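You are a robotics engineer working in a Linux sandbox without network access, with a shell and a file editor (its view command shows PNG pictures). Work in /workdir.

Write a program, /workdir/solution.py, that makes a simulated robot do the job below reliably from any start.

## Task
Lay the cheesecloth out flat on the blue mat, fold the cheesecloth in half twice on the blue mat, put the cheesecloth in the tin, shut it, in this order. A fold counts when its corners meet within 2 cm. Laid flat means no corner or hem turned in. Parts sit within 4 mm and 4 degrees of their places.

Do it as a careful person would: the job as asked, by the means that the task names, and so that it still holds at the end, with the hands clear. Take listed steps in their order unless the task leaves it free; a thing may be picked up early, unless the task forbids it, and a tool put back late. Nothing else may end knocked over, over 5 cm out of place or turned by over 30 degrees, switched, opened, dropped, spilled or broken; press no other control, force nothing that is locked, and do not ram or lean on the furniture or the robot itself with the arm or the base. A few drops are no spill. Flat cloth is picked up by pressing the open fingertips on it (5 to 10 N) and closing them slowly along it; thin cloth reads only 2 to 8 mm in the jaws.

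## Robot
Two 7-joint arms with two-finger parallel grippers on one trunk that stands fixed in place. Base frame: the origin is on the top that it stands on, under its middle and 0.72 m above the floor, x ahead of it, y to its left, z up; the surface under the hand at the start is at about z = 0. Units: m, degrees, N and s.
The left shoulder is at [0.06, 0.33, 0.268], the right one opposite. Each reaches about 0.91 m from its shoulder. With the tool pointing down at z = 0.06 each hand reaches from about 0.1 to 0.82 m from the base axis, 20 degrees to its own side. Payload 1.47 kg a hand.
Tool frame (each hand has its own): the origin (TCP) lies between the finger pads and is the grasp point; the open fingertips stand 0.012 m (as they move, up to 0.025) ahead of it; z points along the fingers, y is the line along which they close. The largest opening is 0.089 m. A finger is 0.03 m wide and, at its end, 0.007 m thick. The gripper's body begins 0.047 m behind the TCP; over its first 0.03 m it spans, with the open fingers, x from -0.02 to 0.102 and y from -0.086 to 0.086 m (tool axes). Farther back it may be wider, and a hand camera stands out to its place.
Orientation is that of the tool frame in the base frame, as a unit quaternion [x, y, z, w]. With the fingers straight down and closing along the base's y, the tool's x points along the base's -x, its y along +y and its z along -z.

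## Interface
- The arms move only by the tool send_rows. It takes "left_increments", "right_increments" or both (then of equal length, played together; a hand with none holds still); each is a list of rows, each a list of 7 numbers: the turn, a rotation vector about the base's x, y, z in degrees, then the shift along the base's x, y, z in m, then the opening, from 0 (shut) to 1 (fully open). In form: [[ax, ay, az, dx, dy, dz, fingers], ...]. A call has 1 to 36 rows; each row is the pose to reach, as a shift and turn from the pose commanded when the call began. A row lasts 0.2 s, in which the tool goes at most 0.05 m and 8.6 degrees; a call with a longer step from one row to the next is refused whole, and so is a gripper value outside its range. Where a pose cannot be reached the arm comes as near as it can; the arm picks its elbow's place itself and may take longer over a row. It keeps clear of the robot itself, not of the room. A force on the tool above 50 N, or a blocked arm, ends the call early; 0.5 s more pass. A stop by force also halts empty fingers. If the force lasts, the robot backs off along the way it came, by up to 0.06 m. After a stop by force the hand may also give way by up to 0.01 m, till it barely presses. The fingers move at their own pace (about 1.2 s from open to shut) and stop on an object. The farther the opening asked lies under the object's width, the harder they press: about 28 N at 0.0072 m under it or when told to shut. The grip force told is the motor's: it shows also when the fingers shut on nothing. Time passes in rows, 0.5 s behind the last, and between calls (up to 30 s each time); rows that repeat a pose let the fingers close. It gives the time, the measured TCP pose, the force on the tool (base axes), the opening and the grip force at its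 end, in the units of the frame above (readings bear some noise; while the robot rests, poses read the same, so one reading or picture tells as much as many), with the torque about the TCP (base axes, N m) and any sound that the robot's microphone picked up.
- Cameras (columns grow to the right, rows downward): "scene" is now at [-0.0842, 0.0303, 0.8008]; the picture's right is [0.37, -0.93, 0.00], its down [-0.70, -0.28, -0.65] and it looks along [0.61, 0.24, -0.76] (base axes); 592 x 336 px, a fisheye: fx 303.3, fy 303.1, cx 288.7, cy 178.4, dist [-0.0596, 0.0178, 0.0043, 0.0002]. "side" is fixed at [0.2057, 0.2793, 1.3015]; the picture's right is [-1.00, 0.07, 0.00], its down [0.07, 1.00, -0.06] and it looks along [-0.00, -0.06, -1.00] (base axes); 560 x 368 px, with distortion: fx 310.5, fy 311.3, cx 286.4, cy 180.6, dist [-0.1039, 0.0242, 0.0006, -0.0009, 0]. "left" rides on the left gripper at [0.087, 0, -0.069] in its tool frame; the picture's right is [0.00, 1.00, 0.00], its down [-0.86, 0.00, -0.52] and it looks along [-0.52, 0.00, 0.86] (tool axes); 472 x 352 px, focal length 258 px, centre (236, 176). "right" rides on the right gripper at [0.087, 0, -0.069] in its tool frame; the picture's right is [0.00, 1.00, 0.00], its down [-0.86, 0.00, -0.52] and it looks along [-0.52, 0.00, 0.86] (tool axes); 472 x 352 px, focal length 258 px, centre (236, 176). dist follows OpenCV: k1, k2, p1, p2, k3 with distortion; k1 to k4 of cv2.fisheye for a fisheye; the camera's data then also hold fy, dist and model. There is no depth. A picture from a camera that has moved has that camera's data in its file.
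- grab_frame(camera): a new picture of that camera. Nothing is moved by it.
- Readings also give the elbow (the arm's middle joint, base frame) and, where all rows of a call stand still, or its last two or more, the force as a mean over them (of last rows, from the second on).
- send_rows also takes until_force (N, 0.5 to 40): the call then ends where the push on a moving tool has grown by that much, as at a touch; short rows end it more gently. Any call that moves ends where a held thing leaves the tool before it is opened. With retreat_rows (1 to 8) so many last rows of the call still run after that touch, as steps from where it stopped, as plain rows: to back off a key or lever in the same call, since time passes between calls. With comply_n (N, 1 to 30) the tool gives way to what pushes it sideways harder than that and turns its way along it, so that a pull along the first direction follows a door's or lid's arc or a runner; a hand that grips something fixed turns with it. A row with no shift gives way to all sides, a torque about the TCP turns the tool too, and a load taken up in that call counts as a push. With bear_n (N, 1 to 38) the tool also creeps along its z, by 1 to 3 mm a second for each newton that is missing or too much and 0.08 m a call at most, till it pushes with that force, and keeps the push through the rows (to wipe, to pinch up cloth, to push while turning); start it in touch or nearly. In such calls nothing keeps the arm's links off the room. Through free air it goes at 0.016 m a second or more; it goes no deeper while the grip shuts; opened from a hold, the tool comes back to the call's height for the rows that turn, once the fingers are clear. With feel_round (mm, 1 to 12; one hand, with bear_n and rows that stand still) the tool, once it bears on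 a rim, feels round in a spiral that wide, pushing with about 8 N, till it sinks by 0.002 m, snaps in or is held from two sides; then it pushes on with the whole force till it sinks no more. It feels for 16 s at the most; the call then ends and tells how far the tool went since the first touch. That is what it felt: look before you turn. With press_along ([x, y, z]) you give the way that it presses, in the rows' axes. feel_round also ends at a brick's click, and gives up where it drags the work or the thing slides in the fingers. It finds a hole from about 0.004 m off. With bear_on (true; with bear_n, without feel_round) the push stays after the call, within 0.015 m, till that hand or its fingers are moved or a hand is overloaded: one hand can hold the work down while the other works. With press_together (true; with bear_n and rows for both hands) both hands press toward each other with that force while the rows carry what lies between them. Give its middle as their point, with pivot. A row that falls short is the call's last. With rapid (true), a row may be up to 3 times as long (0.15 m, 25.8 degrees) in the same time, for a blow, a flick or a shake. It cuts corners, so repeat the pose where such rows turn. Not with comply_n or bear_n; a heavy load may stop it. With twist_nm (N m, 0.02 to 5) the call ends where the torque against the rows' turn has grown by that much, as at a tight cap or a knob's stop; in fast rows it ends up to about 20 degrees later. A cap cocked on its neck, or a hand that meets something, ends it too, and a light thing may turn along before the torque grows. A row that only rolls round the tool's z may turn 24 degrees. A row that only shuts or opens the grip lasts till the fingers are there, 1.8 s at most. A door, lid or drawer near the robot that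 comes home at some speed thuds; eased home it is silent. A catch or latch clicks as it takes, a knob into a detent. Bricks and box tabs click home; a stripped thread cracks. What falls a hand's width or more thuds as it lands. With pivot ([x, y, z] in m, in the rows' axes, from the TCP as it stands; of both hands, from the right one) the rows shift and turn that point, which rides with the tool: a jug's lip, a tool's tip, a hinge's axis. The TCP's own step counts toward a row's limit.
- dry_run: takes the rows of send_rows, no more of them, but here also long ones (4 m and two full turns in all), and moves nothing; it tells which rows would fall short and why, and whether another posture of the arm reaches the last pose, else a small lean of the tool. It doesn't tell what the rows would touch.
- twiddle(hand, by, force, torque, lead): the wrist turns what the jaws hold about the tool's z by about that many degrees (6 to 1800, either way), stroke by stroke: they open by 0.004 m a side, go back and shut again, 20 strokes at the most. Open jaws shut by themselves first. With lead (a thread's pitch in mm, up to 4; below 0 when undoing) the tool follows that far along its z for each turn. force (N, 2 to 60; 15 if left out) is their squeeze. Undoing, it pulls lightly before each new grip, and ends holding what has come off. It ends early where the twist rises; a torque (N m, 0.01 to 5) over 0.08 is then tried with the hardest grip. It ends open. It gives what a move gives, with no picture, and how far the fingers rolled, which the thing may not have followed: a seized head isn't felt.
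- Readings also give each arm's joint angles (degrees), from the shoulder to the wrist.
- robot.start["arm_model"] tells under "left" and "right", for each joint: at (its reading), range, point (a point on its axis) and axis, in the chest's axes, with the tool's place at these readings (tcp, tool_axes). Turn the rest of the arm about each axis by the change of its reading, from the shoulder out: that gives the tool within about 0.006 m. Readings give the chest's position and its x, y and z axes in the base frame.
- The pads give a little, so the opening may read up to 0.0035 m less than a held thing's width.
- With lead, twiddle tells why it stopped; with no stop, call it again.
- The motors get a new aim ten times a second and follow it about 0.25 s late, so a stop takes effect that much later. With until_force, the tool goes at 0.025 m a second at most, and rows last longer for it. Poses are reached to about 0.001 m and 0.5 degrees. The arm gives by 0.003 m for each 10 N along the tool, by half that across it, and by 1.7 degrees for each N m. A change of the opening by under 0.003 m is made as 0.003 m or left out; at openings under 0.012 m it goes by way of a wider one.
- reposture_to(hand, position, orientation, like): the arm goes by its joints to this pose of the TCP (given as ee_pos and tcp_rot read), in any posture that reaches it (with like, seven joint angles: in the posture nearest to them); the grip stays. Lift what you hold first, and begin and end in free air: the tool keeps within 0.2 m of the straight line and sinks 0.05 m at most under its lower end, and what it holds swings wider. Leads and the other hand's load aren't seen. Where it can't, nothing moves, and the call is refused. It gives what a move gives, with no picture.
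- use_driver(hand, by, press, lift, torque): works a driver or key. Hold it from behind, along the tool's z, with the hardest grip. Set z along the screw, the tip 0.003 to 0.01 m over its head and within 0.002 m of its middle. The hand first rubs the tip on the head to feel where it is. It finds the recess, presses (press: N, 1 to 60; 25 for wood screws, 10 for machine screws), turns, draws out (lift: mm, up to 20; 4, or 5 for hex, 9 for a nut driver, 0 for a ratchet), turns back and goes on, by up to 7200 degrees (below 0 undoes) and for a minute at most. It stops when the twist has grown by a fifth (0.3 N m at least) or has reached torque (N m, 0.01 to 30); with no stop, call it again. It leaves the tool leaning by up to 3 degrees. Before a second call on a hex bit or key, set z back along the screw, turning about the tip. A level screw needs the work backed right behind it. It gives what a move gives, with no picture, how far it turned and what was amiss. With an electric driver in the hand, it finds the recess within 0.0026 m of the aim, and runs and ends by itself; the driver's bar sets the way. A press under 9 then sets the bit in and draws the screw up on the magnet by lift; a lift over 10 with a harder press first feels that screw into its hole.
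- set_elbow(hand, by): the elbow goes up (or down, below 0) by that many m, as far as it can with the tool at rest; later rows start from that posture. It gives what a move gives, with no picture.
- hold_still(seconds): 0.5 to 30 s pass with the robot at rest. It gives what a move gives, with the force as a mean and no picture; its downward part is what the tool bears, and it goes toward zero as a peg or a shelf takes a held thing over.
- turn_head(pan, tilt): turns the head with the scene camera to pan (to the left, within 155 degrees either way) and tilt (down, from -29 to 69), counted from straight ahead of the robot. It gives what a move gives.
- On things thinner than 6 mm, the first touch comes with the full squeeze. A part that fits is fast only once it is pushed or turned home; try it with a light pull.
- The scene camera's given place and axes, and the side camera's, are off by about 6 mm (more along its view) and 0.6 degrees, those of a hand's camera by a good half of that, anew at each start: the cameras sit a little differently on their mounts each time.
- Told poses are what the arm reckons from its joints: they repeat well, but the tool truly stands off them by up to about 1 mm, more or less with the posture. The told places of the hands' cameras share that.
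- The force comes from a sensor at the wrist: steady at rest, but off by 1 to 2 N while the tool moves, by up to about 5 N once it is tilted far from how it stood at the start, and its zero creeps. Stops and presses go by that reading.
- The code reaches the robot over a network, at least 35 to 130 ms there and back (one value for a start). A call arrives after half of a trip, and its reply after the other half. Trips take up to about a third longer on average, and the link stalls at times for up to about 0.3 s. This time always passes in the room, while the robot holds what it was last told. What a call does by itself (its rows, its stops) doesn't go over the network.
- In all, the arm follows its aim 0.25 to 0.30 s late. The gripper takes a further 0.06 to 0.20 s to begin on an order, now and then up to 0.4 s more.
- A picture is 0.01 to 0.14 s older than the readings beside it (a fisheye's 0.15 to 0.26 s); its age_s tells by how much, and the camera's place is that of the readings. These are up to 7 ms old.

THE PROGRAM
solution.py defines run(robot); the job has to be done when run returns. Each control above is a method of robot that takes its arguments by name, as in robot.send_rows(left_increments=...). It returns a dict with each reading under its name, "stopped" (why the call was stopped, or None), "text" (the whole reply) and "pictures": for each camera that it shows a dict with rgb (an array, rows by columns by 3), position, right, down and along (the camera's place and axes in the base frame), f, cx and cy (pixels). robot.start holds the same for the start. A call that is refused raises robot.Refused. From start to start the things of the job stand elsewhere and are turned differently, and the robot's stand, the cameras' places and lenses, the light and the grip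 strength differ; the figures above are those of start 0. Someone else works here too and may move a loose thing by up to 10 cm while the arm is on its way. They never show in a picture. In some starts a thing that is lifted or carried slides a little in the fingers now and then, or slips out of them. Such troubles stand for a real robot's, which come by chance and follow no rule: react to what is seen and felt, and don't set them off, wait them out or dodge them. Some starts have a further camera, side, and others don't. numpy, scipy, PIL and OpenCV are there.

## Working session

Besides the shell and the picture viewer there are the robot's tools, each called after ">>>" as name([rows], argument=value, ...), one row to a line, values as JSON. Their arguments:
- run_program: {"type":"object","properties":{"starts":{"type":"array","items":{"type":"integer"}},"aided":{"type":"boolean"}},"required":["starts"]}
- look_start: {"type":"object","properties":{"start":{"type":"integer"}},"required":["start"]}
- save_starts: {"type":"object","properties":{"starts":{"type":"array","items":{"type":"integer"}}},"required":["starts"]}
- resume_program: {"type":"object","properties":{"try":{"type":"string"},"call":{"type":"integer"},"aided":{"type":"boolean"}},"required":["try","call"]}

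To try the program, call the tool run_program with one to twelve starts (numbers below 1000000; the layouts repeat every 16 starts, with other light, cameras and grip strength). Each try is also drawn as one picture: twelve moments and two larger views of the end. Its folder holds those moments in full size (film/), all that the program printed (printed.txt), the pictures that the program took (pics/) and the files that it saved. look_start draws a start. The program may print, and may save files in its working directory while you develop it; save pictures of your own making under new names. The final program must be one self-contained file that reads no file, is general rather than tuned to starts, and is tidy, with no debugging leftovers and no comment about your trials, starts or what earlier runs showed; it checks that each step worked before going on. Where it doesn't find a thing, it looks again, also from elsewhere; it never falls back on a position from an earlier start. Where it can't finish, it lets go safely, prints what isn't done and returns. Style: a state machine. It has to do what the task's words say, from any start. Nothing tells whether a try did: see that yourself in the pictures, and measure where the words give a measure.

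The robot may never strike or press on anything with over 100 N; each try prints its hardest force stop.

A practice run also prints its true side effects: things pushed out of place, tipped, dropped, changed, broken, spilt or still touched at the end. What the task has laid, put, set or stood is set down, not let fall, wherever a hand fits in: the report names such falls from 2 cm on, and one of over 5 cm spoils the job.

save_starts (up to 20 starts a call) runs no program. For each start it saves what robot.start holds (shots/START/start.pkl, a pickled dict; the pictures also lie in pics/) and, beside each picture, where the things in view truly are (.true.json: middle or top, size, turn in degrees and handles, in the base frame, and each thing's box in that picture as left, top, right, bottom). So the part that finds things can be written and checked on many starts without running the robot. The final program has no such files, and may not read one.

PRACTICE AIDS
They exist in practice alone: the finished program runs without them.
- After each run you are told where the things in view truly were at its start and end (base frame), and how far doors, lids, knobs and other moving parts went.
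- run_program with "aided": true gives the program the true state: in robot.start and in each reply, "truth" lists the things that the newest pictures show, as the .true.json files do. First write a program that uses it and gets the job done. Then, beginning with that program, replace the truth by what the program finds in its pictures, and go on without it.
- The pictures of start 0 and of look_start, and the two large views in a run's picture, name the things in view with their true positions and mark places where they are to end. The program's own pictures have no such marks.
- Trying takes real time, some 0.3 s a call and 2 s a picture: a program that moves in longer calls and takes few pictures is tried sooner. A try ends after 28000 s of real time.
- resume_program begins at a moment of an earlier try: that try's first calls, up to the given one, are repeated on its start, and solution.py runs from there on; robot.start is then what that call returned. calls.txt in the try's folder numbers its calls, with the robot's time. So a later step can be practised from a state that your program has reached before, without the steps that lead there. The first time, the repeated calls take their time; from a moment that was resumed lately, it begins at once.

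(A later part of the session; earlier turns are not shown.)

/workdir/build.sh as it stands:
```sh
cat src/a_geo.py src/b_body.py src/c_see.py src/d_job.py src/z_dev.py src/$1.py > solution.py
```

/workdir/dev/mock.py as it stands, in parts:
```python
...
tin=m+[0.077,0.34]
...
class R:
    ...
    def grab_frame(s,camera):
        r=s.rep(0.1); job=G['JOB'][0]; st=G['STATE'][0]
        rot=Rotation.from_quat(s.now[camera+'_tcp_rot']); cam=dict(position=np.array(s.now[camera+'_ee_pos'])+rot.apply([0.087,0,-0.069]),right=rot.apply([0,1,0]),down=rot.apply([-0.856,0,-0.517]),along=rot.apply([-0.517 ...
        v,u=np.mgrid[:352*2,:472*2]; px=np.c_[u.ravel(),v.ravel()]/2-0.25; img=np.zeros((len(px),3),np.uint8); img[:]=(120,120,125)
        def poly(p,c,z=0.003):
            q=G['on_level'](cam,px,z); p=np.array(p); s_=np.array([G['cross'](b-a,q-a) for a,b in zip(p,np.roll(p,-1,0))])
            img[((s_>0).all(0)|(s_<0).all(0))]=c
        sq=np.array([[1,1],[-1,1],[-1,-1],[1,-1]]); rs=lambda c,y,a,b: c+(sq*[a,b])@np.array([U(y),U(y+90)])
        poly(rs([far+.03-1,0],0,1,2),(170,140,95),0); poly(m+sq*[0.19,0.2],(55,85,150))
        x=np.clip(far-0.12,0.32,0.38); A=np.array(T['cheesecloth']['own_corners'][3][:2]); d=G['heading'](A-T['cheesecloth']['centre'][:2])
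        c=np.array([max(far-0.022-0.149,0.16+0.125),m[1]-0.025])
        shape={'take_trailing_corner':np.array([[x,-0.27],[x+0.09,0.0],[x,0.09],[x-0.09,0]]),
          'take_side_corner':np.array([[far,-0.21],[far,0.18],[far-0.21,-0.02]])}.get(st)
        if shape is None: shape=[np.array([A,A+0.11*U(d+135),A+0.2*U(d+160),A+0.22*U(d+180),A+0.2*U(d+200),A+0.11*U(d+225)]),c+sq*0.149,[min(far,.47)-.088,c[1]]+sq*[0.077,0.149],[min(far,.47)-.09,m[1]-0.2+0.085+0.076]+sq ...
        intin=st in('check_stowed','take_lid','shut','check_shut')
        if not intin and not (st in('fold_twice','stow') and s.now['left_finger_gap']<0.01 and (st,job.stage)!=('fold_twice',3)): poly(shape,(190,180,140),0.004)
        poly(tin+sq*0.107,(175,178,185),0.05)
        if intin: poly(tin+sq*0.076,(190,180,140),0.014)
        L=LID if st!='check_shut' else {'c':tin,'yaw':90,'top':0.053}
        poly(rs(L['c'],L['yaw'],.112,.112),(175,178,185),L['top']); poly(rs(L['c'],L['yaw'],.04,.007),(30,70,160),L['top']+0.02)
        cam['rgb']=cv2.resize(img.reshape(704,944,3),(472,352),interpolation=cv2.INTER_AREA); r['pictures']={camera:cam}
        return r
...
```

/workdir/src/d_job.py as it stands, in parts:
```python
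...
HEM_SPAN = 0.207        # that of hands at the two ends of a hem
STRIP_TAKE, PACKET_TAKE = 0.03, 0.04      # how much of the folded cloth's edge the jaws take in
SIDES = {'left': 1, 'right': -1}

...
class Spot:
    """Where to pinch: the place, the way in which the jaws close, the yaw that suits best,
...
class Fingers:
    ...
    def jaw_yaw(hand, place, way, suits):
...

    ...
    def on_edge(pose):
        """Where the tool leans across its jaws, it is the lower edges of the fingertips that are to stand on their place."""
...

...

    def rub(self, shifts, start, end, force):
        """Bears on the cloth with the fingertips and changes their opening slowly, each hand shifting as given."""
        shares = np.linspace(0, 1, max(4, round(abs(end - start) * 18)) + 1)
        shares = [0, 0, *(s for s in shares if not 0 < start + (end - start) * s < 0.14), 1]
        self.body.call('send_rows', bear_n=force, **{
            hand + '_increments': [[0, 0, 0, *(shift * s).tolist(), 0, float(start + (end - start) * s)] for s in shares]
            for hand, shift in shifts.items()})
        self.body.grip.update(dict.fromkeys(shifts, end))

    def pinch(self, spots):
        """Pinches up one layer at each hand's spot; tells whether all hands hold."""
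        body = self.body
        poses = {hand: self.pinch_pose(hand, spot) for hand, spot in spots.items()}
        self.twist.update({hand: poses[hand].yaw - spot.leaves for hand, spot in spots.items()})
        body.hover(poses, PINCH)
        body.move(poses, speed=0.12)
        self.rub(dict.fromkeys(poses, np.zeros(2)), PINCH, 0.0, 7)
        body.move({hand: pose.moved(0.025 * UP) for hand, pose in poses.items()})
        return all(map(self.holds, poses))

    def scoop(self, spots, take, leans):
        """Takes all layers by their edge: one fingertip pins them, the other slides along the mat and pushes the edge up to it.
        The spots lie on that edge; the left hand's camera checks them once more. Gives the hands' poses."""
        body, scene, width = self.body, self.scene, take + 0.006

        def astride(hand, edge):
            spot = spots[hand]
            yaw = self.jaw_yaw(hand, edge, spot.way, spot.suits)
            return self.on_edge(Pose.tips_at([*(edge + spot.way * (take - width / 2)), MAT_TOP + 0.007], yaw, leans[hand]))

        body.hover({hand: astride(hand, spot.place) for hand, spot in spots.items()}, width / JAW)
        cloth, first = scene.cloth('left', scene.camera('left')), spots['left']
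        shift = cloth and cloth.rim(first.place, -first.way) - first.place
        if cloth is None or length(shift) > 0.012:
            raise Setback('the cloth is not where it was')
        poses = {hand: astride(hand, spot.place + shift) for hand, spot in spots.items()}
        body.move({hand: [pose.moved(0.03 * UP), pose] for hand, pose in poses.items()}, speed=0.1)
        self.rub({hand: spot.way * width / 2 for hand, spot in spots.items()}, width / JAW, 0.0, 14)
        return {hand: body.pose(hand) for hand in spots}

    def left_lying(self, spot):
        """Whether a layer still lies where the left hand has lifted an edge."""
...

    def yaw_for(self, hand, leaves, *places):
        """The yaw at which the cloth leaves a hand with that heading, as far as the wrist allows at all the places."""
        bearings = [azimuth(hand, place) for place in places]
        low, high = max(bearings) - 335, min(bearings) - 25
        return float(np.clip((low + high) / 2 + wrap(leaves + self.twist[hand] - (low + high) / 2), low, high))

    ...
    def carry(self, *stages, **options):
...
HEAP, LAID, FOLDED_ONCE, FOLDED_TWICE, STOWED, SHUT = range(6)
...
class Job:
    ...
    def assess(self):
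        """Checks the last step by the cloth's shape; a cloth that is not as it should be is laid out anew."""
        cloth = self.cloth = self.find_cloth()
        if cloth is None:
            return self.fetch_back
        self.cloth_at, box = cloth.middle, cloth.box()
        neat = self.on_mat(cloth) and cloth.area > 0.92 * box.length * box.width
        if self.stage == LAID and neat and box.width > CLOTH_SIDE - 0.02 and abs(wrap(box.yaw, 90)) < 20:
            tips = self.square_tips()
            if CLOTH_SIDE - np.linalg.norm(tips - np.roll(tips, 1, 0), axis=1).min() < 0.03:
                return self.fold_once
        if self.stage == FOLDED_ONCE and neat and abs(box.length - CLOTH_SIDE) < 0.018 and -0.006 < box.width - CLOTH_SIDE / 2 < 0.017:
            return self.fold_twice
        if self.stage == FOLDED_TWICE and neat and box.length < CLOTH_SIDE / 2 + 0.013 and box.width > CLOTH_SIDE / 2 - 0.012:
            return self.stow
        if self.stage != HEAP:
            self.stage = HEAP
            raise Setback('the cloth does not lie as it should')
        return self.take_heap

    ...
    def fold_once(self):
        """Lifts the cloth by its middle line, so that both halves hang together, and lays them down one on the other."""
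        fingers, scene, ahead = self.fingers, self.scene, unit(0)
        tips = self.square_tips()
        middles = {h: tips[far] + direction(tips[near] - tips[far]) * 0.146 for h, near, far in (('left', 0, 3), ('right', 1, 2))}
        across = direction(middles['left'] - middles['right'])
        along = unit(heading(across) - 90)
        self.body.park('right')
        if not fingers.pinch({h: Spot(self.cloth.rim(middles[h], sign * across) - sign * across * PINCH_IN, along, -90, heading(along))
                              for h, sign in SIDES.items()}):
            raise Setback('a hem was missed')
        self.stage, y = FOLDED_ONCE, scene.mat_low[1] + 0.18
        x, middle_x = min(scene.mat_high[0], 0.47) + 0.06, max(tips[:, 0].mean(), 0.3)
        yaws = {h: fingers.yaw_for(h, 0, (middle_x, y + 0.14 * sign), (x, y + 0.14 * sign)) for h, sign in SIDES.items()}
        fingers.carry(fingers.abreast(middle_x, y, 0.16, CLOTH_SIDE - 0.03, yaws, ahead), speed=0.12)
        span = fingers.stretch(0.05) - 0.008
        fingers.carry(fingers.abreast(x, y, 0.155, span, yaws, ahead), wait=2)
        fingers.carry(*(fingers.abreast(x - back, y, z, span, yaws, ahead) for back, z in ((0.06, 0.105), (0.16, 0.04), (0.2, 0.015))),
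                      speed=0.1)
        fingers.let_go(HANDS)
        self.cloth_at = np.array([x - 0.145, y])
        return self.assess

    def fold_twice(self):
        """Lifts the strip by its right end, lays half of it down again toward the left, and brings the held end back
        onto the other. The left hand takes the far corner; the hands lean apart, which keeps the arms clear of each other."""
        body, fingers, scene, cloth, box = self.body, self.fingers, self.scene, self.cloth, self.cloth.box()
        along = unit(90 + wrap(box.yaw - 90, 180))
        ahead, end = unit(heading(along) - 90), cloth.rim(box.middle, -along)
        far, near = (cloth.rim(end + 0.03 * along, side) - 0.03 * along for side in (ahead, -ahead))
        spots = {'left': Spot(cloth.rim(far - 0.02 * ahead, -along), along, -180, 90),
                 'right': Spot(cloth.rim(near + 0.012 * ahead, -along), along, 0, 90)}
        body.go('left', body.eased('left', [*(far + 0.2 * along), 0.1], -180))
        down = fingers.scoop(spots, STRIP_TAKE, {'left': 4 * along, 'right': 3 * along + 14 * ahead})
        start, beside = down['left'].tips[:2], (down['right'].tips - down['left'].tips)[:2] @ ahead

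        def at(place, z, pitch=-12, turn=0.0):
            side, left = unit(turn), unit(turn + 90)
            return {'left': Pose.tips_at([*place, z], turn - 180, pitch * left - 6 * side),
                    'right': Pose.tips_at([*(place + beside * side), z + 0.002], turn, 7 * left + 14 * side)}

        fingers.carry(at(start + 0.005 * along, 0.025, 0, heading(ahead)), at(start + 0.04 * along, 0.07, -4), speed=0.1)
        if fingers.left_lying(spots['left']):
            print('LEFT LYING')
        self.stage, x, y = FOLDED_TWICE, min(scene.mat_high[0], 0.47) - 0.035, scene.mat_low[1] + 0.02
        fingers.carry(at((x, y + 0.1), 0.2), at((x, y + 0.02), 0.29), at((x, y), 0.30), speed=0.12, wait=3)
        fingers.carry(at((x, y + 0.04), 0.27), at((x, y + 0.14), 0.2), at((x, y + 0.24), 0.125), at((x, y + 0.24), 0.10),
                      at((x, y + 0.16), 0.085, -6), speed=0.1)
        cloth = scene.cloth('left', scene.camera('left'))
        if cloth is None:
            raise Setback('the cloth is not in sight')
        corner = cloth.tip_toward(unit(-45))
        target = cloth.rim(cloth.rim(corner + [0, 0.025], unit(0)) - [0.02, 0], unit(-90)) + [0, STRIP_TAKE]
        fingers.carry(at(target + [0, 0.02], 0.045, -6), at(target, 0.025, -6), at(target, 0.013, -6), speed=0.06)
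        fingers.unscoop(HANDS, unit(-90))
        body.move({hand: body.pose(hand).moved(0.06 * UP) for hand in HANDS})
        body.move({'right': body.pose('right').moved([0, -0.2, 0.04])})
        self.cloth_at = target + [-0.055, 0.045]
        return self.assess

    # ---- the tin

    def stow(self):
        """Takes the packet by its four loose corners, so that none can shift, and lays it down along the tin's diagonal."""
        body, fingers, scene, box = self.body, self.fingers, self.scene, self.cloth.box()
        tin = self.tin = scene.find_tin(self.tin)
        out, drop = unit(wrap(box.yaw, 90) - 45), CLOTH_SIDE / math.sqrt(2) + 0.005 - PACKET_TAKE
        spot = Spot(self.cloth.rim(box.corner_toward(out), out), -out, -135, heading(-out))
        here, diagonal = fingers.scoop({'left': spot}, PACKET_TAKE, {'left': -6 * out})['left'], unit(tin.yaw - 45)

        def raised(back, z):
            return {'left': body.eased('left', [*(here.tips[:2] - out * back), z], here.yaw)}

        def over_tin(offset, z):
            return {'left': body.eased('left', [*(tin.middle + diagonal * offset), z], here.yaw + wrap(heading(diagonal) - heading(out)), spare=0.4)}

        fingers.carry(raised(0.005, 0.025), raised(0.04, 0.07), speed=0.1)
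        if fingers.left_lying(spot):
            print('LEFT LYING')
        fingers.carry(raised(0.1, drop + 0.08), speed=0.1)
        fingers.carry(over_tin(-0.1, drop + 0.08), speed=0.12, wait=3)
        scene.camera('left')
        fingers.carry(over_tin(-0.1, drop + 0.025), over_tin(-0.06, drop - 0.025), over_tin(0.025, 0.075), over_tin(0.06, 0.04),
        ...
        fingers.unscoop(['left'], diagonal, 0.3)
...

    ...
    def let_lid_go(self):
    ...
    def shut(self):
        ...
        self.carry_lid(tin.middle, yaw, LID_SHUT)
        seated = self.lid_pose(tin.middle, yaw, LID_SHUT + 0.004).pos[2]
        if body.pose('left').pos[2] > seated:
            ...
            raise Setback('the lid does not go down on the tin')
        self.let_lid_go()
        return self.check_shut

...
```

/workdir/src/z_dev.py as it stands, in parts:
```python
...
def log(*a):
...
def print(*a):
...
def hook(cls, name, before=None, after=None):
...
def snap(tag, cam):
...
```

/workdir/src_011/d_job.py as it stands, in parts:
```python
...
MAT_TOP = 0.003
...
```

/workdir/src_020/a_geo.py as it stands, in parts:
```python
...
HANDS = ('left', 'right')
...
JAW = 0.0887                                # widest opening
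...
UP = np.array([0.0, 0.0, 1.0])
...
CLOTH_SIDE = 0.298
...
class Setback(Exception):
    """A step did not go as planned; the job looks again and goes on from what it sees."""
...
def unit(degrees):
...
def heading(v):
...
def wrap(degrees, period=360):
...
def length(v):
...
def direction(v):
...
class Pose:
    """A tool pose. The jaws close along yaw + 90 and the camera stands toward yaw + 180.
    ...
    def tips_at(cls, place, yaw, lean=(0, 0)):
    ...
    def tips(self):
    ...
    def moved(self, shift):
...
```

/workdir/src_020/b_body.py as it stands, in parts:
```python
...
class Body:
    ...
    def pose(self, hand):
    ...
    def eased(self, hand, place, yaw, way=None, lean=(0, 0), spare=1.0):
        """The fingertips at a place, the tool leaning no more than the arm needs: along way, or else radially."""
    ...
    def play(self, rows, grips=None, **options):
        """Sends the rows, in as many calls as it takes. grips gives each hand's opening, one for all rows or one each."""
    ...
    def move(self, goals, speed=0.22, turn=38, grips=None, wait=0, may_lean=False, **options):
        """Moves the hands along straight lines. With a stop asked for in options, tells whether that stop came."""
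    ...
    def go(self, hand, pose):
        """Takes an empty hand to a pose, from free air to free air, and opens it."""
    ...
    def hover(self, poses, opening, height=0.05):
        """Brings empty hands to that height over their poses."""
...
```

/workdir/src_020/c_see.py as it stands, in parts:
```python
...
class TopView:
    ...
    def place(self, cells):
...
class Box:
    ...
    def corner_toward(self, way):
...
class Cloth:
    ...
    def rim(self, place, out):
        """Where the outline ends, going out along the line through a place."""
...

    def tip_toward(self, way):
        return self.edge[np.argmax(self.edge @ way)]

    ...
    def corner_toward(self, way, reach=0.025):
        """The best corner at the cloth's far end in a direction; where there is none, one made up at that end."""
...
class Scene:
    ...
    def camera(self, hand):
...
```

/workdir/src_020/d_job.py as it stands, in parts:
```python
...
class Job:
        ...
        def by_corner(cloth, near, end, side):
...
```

```bash
cd /workdir; cp -r src src_029; python3 - <<'E'
import re
p='src/d_job.py'; s=open(p).read()
def between(a,b,new):
    global s
    i=s.index(a); j=s.index(b,i); s=s[:i]+new+s[j:]
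s=s.replace("STRIP_TAKE, PACKET_TAKE = 0.03, 0.04      # how much of the folded cloth's edge the jaws take in\n",
"TAKE = 0.04             # how much of a folded cloth's edge the jaws take in\n")
between("    def rub(self","    def pinch(self",'''    def rub(self, shifts, start, end, force, tilts=None):
        """Bears on the cloth with the fingertips and changes their opening slowly, each hand shifting as given.
        tilts gives, for an opening, by how many more degrees the fingertips are to point the way of the shift."""
        shares = np.linspace(0, 1, max(4, round(abs(end - start) * 18)) + 1)
        shares = [0, 0, *(s for s in shares if not 0 < start + (end - start) * s < 0.14), 1]
        rows = {hand: [] for hand in shifts}
        for hand, shift in shifts.items():
            here = self.body.pose(hand)
            for share in shares:
                opening = start + (end - start) * share
                lean = here.lean + (tilts(opening) * direction(shift) if tilts else 0)
                rows[hand].append(Pose.tips_at(here.tips + np.r_[shift * share, 0], here.yaw, lean))
        self.body.play(rows, dict.fromkeys(shifts, start + (end - start) * np.array(shares)), bear_n=force)

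''')
between("    def scoop(self","    def yaw_for(self",'''    def scoop(self, spots, layers, leans=None):
        """Takes all layers by their edge: one fingertip pins them, the other slides along the mat and pushes the edge up to it.
        The spots lie on that edge; the left hand's camera checks them once more. Gives the hands' poses."""
        body, scene, wide = self.body, self.scene, (TAKE + 0.006) / JAW

        def tilt(opening):
            """What keeps one fingertip on the mat while the other stands on the layers."""
            return min(8.0, math.degrees(math.atan2(0.0015 * layers, opening * JAW + 0.005)))

        def astride(hand, edge):
            spot = spots[hand]
            yaw, lean = self.jaw_yaw(hand, edge, spot.way, spot.suits), tilt(wide) * spot.way + (leans or {}).get(hand, 0)
            return self.on_edge(Pose.tips_at([*(edge + spot.way * (TAKE - wide * JAW / 2)), MAT_TOP + 0.007], yaw, lean))

        body.hover({hand: astride(hand, spot.place) for hand, spot in spots.items()}, wide)
        cloth, first = scene.cloth('left', scene.camera('left')), spots['left']
        shift = cloth and cloth.rim(first.place, -first.way) - first.place
        if cloth is None or length(shift) > 0.012:
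            raise Setback('the cloth is not where it was')
        poses = {hand: astride(hand, spot.place + shift) for hand, spot in spots.items()}
        body.move({hand: [pose.moved(0.03 * UP), pose] for hand, pose in poses.items()}, speed=0.1)
        self.rub({hand: spot.way * wide * JAW / 2 for hand, spot in spots.items()}, wide, 0.0, 14, lambda o: tilt(o) - tilt(wide))
        return {hand: body.pose(hand) for hand in spots}

    def check_layers(self, scooped, way):
        """Lifts a scooped edge a little. Where a layer stays behind on the mat, it lays the others back on that."""
        def lifted(inward, up):
            return {hand: pose.moved(np.r_[inward * way, up]) for hand, pose in scooped.items()}

        self.body.move({hand: [lifted(0.005, 0.02)[hand], lifted(0.04, 0.055)[hand]] for hand in scooped}, speed=0.1)
        cloth = self.scene.cloth('left', self.scene.camera('left'))
        if all(map(self.holds, scooped)) and (cloth is None or ((scooped['left'].tips[:2] - cloth.edge) @ way).max() < -0.015):
            return
        self.body.move({hand: [lifted(0.0, 0.02)[hand], lifted(0.0, 0.006)[hand]] for hand in scooped}, speed=0.06)
        self.unscoop(scooped, -way)
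        raise Setback('a layer was missed')

    def unscoop(self, hands, outward, opening=0.45):
        """Lets a scooped edge go: the inner finger stays, and the outer one makes room for the edge to spring back."""
        shares, rows = np.array([0.25, 0.5, 0.75, 1, 1, 1]), {}
        for hand in hands:
            here = self.body.pose(hand)
            shift = np.r_[outward, abs(math.sin(math.radians(here.lean @ outward)))] * opening * JAW / 2
            rows[hand] = [here.moved(shift * share) for share in shares]
        self.body.play(rows, dict.fromkeys(hands, shares * opening))

''')
s=s.replace("direction(tips[near] - tips[far]) * 0.146","direction(tips[near] - tips[far]) * 0.144")
s=s.replace("self.stage, y = FOLDED_ONCE, scene.mat_low[1] + 0.18","self.stage, y = FOLDED_ONCE, scene.mat_low[1] + 0.175")
between("    def fold_twice(self","    # ---- the tin",'''    def fold_twice(self):
        """Turns the strip's right end over onto its left end, the left hand at its far corner and the right hand at its near one.
        The hands lean apart, which keeps the arms clear of each other."""
        body, fingers, scene, box = self.body, self.fingers, self.scene, self.cloth.box()
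        along = unit(90 + wrap(box.yaw - 90, 180))
        ahead = unit(heading(along) - 90)
        right_end, left_end = self.cloth.rim(box.middle, -along), self.cloth.rim(box.middle, along)
        far, near = self.cloth.by_corner(right_end, -along, ahead, 0.017), self.cloth.by_corner(right_end, -along, -ahead, 0.012)
        body.go('left', body.eased('left', [*(far + 0.2 * along), 0.1], -180))
        down = fingers.scoop({'left': Spot(far, along, -180, 90), 'right': Spot(near, along, 0, 90)}, 2, {'right': 14 * ahead})
        fingers.check_layers(down, along)
        start, beside = down['left'].tips[:2], (down['right'].tips - down['left'].tips)[:2] @ ahead * ahead

        def at(place, z, left_pitch, right_pitch, opening=0.0):
            """Both hands, with the left one's right fingertip at the place."""
            poses = {'left': Pose.tips_at([*place, z], down['left'].yaw, left_pitch * along - 4 * ahead),
                     'right': Pose.tips_at([*(place + beside), z + 0.005], down['right'].yaw, right_pitch * along + 13 * ahead)}
            return {h: pose.moved(pose.rot.apply([0, -SIDES[h] * opening * JAW / 2, 0])) for h, pose in poses.items()}

        self.stage, target = FOLDED_TWICE, self.cloth.by_corner(left_end, along, ahead, 0.015)
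        self.cloth_at = target - 0.075 * along - 0.06 * ahead
        fingers.carry(at((start + target - TAKE * along) / 2, 0.085, -10, 8), at(target - (TAKE + 0.05) * along, 0.07, -12, 12), speed=0.1)
        cloth = scene.cloth('left', scene.camera('left'))
        if cloth and length(cloth.by_corner(target, along, ahead, 0.015) - target) < 0.02:
            target = cloth.by_corner(target, along, ahead, 0.015)
        landing, openings = target - (TAKE + 0.002) * along, np.array([0.12, 0.24, 0.36, 0.45, 0.45])
        fingers.carry(at(landing - 0.01 * along, 0.04, -8, 14), at(landing, 0.014, 0, 15), speed=0.08, wait=1)
        body.play({h: [at(landing, 0.014, 9 * o, 15 + 11 * o, o)[h] for o in openings] for h in HANDS}, dict.fromkeys(HANDS, openings))
        body.move(at(target + 0.012 * along, 0.012, 4, 22, 0.45), speed=0.04)
        body.move(at(target + 0.006 * along, 0.06, 0, 22, 0.45))
        body.move({'right': body.pose('right').moved([0, -0.25, 0.04])}, may_lean=True)
        return self.assess

''')
between("        out, drop = unit(wrap(box.yaw, 90) - 45)","        def raised",'''        out, drop = unit(wrap(box.yaw, 90) + 45), CLOTH_SIDE / math.sqrt(2) + 0.005 - TAKE
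        down = fingers.scoop({'left': Spot(self.cloth.rim(box.corner_toward(out), out), -out, -225, heading(-out))}, 4)
        fingers.check_layers(down, -out)
        here, diagonal = down['left'], unit(tin.yaw + 45)

''')
s=s.replace("""        fingers.carry(raised(0.005, 0.025), raised(0.04, 0.07), speed=0.1)
        if fingers.left_lying(spot):
            print('LEFT LYING')
""","")
between("        seated = self.lid_pose","        self.let_lid_go()\n        return self.check_shut","")
open(p,'w').write(s)
p='src/c_see.py'; s=open(p).read()
s=s.replace('''    def tip_toward(self, way):''','''    def by_corner(self, place, end, side, inset):
        """On the end of the cloth that is at a place, the point that far in from one side."""
        return self.rim(self.rim(place - 0.03 * end, side) - inset * side, end)

    def tip_toward(self, way):''')
open(p,'w').write(s)
p='dev/mock.py'; s=open(p).read()
s=s.replace("[min(far,.47)-.09,m[1]-0.2+0.085+0.076]+sq*0.076","[min(far,.47)-.088,c[1]+.075]+sq*0.076")
s=s.replace(" and (st,job.stage)!=('fold_twice',3)","")
open(p,'w').write(s)
E
python3 - <<'E'
from scipy.spatial.transform import Rotation
import numpy as np
F=Rotation.from_quat([0,1,0,0])
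for y in (-180,0): print(y,(Rotation.from_euler('z',y,degrees=True)*F).apply([0,1,0]).round(2))
E
sed -i 's/box.length < CLOTH_SIDE \/ 2 + 0.013/box.length < CLOTH_SIDE \/ 2 + 0.02/' src/d_job.py
cat > src/x7.py <<'E'

def setup(job):
    job.MOST_SETBACKS = 2
    job.free_hands_ = job.free_hands
hook(Fingers, 'unscoop', before=lambda s, *a: snap('land', 'left'), after=lambda s, r, *a: snap('freed', 'left'))
hook(Job, 'let_lid_go', before=lambda s, *a: log('     lid let go', s.body.pose('left').tips, s.lid_hold))
E
sh build.sh x7; printf '%s\n' 0 1 2 4 13 14 | xargs -P2 -I{} sh -c 'python3 dev/mock.py {} 2>&1 | tail -4 | sed "s/^/{}: /"'
```

```text
-180 [ 0. -1.  0.]
0 [0. 1. 0.]
1: The cloth lies folded in the shut tin.
1: ['check_shut'] 35
0: The cloth lies folded in the shut tin.
0: ['check_shut'] 36
2: The cloth lies folded in the shut tin.
2: ['check_shut'] 38
4: The cloth lies folded in the shut tin.
4: ['check_shut'] 47
13: The cloth lies folded in the shut tin.
13: ['check_shut'] 25
14: The cloth lies folded in the shut tin.
14: ['check_shut'] 21
```

>>> run_program(starts=[142,143,144,146,148,150], aided=true)

```text
start 142: the program ran to its end; ended at 278 s after 146 calls; force stops 0; side effects: none; picture: runs/030_start142/film.png
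truly, at the start (base frame, m): cheesecloth middle [0.354, -0.195, 0.018], its own corners [[0.251, -0.19, 0.001], [0.313, -0.118, 0.001], [0.398, -0.07, 0.008], [0.459, -0.304, 0.002]], 37% lying open; blue mat top [0.325, 0.15, 0.003], turned 90.0 degrees; tin top [0.402, 0.49, 0.004], turned 90.0 degrees; tin lid middle [0.092, 0.561, 0.02], turned -90.0 degrees
truly, at the end (base frame, m): cheesecloth middle [0.42, 0.506, 0.008], its own corners [[0.482, 0.573, 0.005], [0.485, 0.569, 0.006], [0.484, 0.572, 0.011], [0.486, 0.563, 0.024]], 27% lying open; blue mat top [0.325, 0.15, 0.003], turned 90.0 degrees; tin top [0.402, 0.49, 0.004], turned 90.0 degrees; tin lid middle [0.403, 0.491, 0.058], turned -90.0 degrees; tin middle [0.402, 0.49, 0.025], turned 90.0 degrees
stow: a layer was missed
The cloth lies folded in the shut tin.
['check_shut'] 744

start 143: the program ran to its end; ended at 423 s after 185 calls; force stops 0; side effects: none; picture: runs/030_start143/film.png
truly, at the start (base frame, m): cheesecloth middle [0.226, -0.141, 0.019], its own corners [[0.14, -0.136, 0.003], [0.178, -0.038, 0.001], [0.241, -0.032, 0.001], [0.311, -0.211, 0.001]], 27% lying open; blue mat top [0.275, 0.25, 0.003], turned 90.0 degrees; tin top [0.352, 0.59, 0.004], turned 90.0 degrees; tin lid middle [0.039, 0.626, 0.02], turned -162.0 degrees; tin middle [0.352, 0.59, 0.025], turned 90.0 degrees
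truly, at the end (base frame, m): cheesecloth middle [0.335, 0.033, 0.014], its own corners [[0.309, 0.008, 0.001], [0.354, -0.152, 0.001], [0.384, 0.089, 0.009], [0.355, 0.164, 0.004]], 38% lying open; blue mat top [0.275, 0.25, 0.003], turned 90.0 degrees; tin top [0.352, 0.59, 0.004], turned 90.0 degrees; tin lid middle [0.039, 0.626, 0.02], turned -162.0 degrees
assess: the cloth does not lie as it should
take_trailing_corner: no two opposite corners were found
Not done: lay the cloth out flat, fold it once, fold it again, put it in the tin, shut the tin
['give_up'] 1489

start 144: the program ran to its end; ended at 248 s after 127 calls; force stops 0; side effects: none; picture: runs/030_start144/film.png
truly, at the start (base frame, m): cheesecloth middle [0.357, -0.159, 0.017], its own corners [[0.275, -0.187, 0.003], [0.284, -0.099, 0.001], [0.316, -0.063, 0.001], [0.497, -0.163, 0.002]], 32% lying open; blue mat top [0.325, 0.2, 0.003], turned 90.0 degrees; tin top [0.402, 0.54, 0.004], turned 90.0 degrees; tin lid middle [0.073, 0.624, 0.02], turned 43.0 degrees
truly, at the end (base frame, m): cheesecloth middle [0.404, 0.557, 0.008], its own corners [[0.466, 0.61, 0.016], [0.474, 0.611, 0.009], [0.481, 0.607, 0.029], [0.479, 0.6, 0.029]], 26% lying open; blue mat top [0.325, 0.2, 0.003], turned 90.0 degrees; tin top [0.402, 0.54, 0.004], turned 90.0 degrees; tin lid middle [0.073, 0.624, 0.02], turned 43.0 degrees; tin middle [0.402, 0.54, 0.025], turned 90.0 degrees
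check_stowed: the packet does not lie folded in the tin
take_heap: the heap was missed
Not done: lay the cloth out flat, fold it once, fold it again, put it in the tin, shut the tin
['give_up'] 658

start 146: the program ran to its end; ended at 340 s after 174 calls; force stops 0; side effects: none; picture: runs/030_start146/film.png
truly, at the start (base frame, m): cheesecloth middle [0.231, -0.187, 0.016], its own corners [[0.134, -0.193, 0.004], [0.153, -0.105, 0.001], [0.207, -0.071, 0.001], [0.358, -0.258, 0.002]], 36% lying open; blue mat top [0.275, 0.25, 0.003], turned 90.0 degrees; tin top [0.352, 0.59, 0.004], turned 90.0 degrees; tin lid middle [0.025, 0.634, 0.02], turned 78.0 degrees; tin middle [0.352, 0.59, 0.025], turned 90.0 degrees
truly, at the end (base frame, m): cheesecloth middle [0.367, 0.599, 0.008], its own corners [[0.427, 0.666, 0.005], [0.432, 0.659, 0.015], [0.43, 0.662, 0.034], [0.429, 0.655, 0.027]], 27% lying open; blue mat top [0.275, 0.25, 0.003], turned 90.0 degrees; tin top [0.352, 0.59, 0.004], turned 90.0 degrees; tin lid middle [0.351, 0.591, 0.058], turned 90.0 degrees; tin middle [0.352, 0.59, 0.025], turned 90.0 degrees
stow: a layer was missed
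The cloth lies folded in the shut tin.
['check_shut'] 958

start 148: the program ran to its end; ended at 275 s after 148 calls; force stops 0; side effects: none; picture: runs/030_start148/film.png
truly, at the start (base frame, m): cheesecloth middle [0.307, -0.13, 0.018], its own corners [[0.217, -0.14, 0.001], [0.213, -0.053, 0.001], [0.297, -0.02, 0.001], [0.443, -0.204, 0.001]], 36% lying open; blue mat top [0.325, 0.25, 0.003], turned 90.0 degrees; tin top [0.402, 0.59, 0.004], turned 90.0 degrees; tin lid middle [-0.012, 0.582, 0.02], turned 94.0 degrees; tin middle [0.402, 0.59, 0.025], turned 90.0 degrees
truly, at the end (base frame, m): cheesecloth middle [0.417, 0.604, 0.008], its own corners [[0.474, 0.673, 0.005], [0.475, 0.667, 0.014], [0.48, 0.669, 0.028], [0.481, 0.664, 0.028]], 26% lying open; blue mat top [0.325, 0.25, 0.003], turned 90.0 degrees; tin top [0.402, 0.59, 0.004], turned 90.0 degrees; tin lid middle [0.401, 0.591, 0.058], turned 90.0 degrees; tin middle [0.402, 0.59, 0.025], turned 90.0 degrees
stow: a layer was missed
The cloth lies folded in the shut tin.
['check_shut'] 741

start 150: the program ran to its end; ended at 229 s after 104 calls; force stops 0; side effects: none; picture: runs/030_start150/film.png
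truly, at the start (base frame, m): cheesecloth middle [0.391, -0.155, 0.019], its own corners [[0.297, -0.158, 0.002], [0.332, -0.068, 0.001], [0.385, -0.034, 0.001], [0.516, -0.242, 0.001]], 36% lying open; blue mat top [0.325, 0.2, 0.003], turned 90.0 degrees; tin top [0.402, 0.54, 0.004], turned 90.0 degrees; tin lid middle [0.097, 0.535, 0.02], turned 104.0 degrees
truly, at the end (base frame, m): cheesecloth middle [0.421, 0.118, 0.016], its own corners [[0.374, 0.231, 0.006], [0.359, 0.24, 0.018], [0.36, 0.006, 0.016], [0.396, 0.018, 0.007]], 32% lying open; blue mat top [0.325, 0.2, 0.003], turned 90.0 degrees; tin top [0.402, 0.54, 0.004], turned 90.0 degrees; tin lid middle [0.097, 0.535, 0.02], turned 104.0 degrees; tin middle [0.402, 0.54, 0.025], turned 90.0 degrees
take_trailing_corner: the right arm cannot go straight to [ 0.35 -0.24  0.28]
lay: the hands do not hold the ends of one hem
Not done: lay the cloth out flat, fold it once, fold it again, put it in the tin, shut the tin
['give_up'] 690
```

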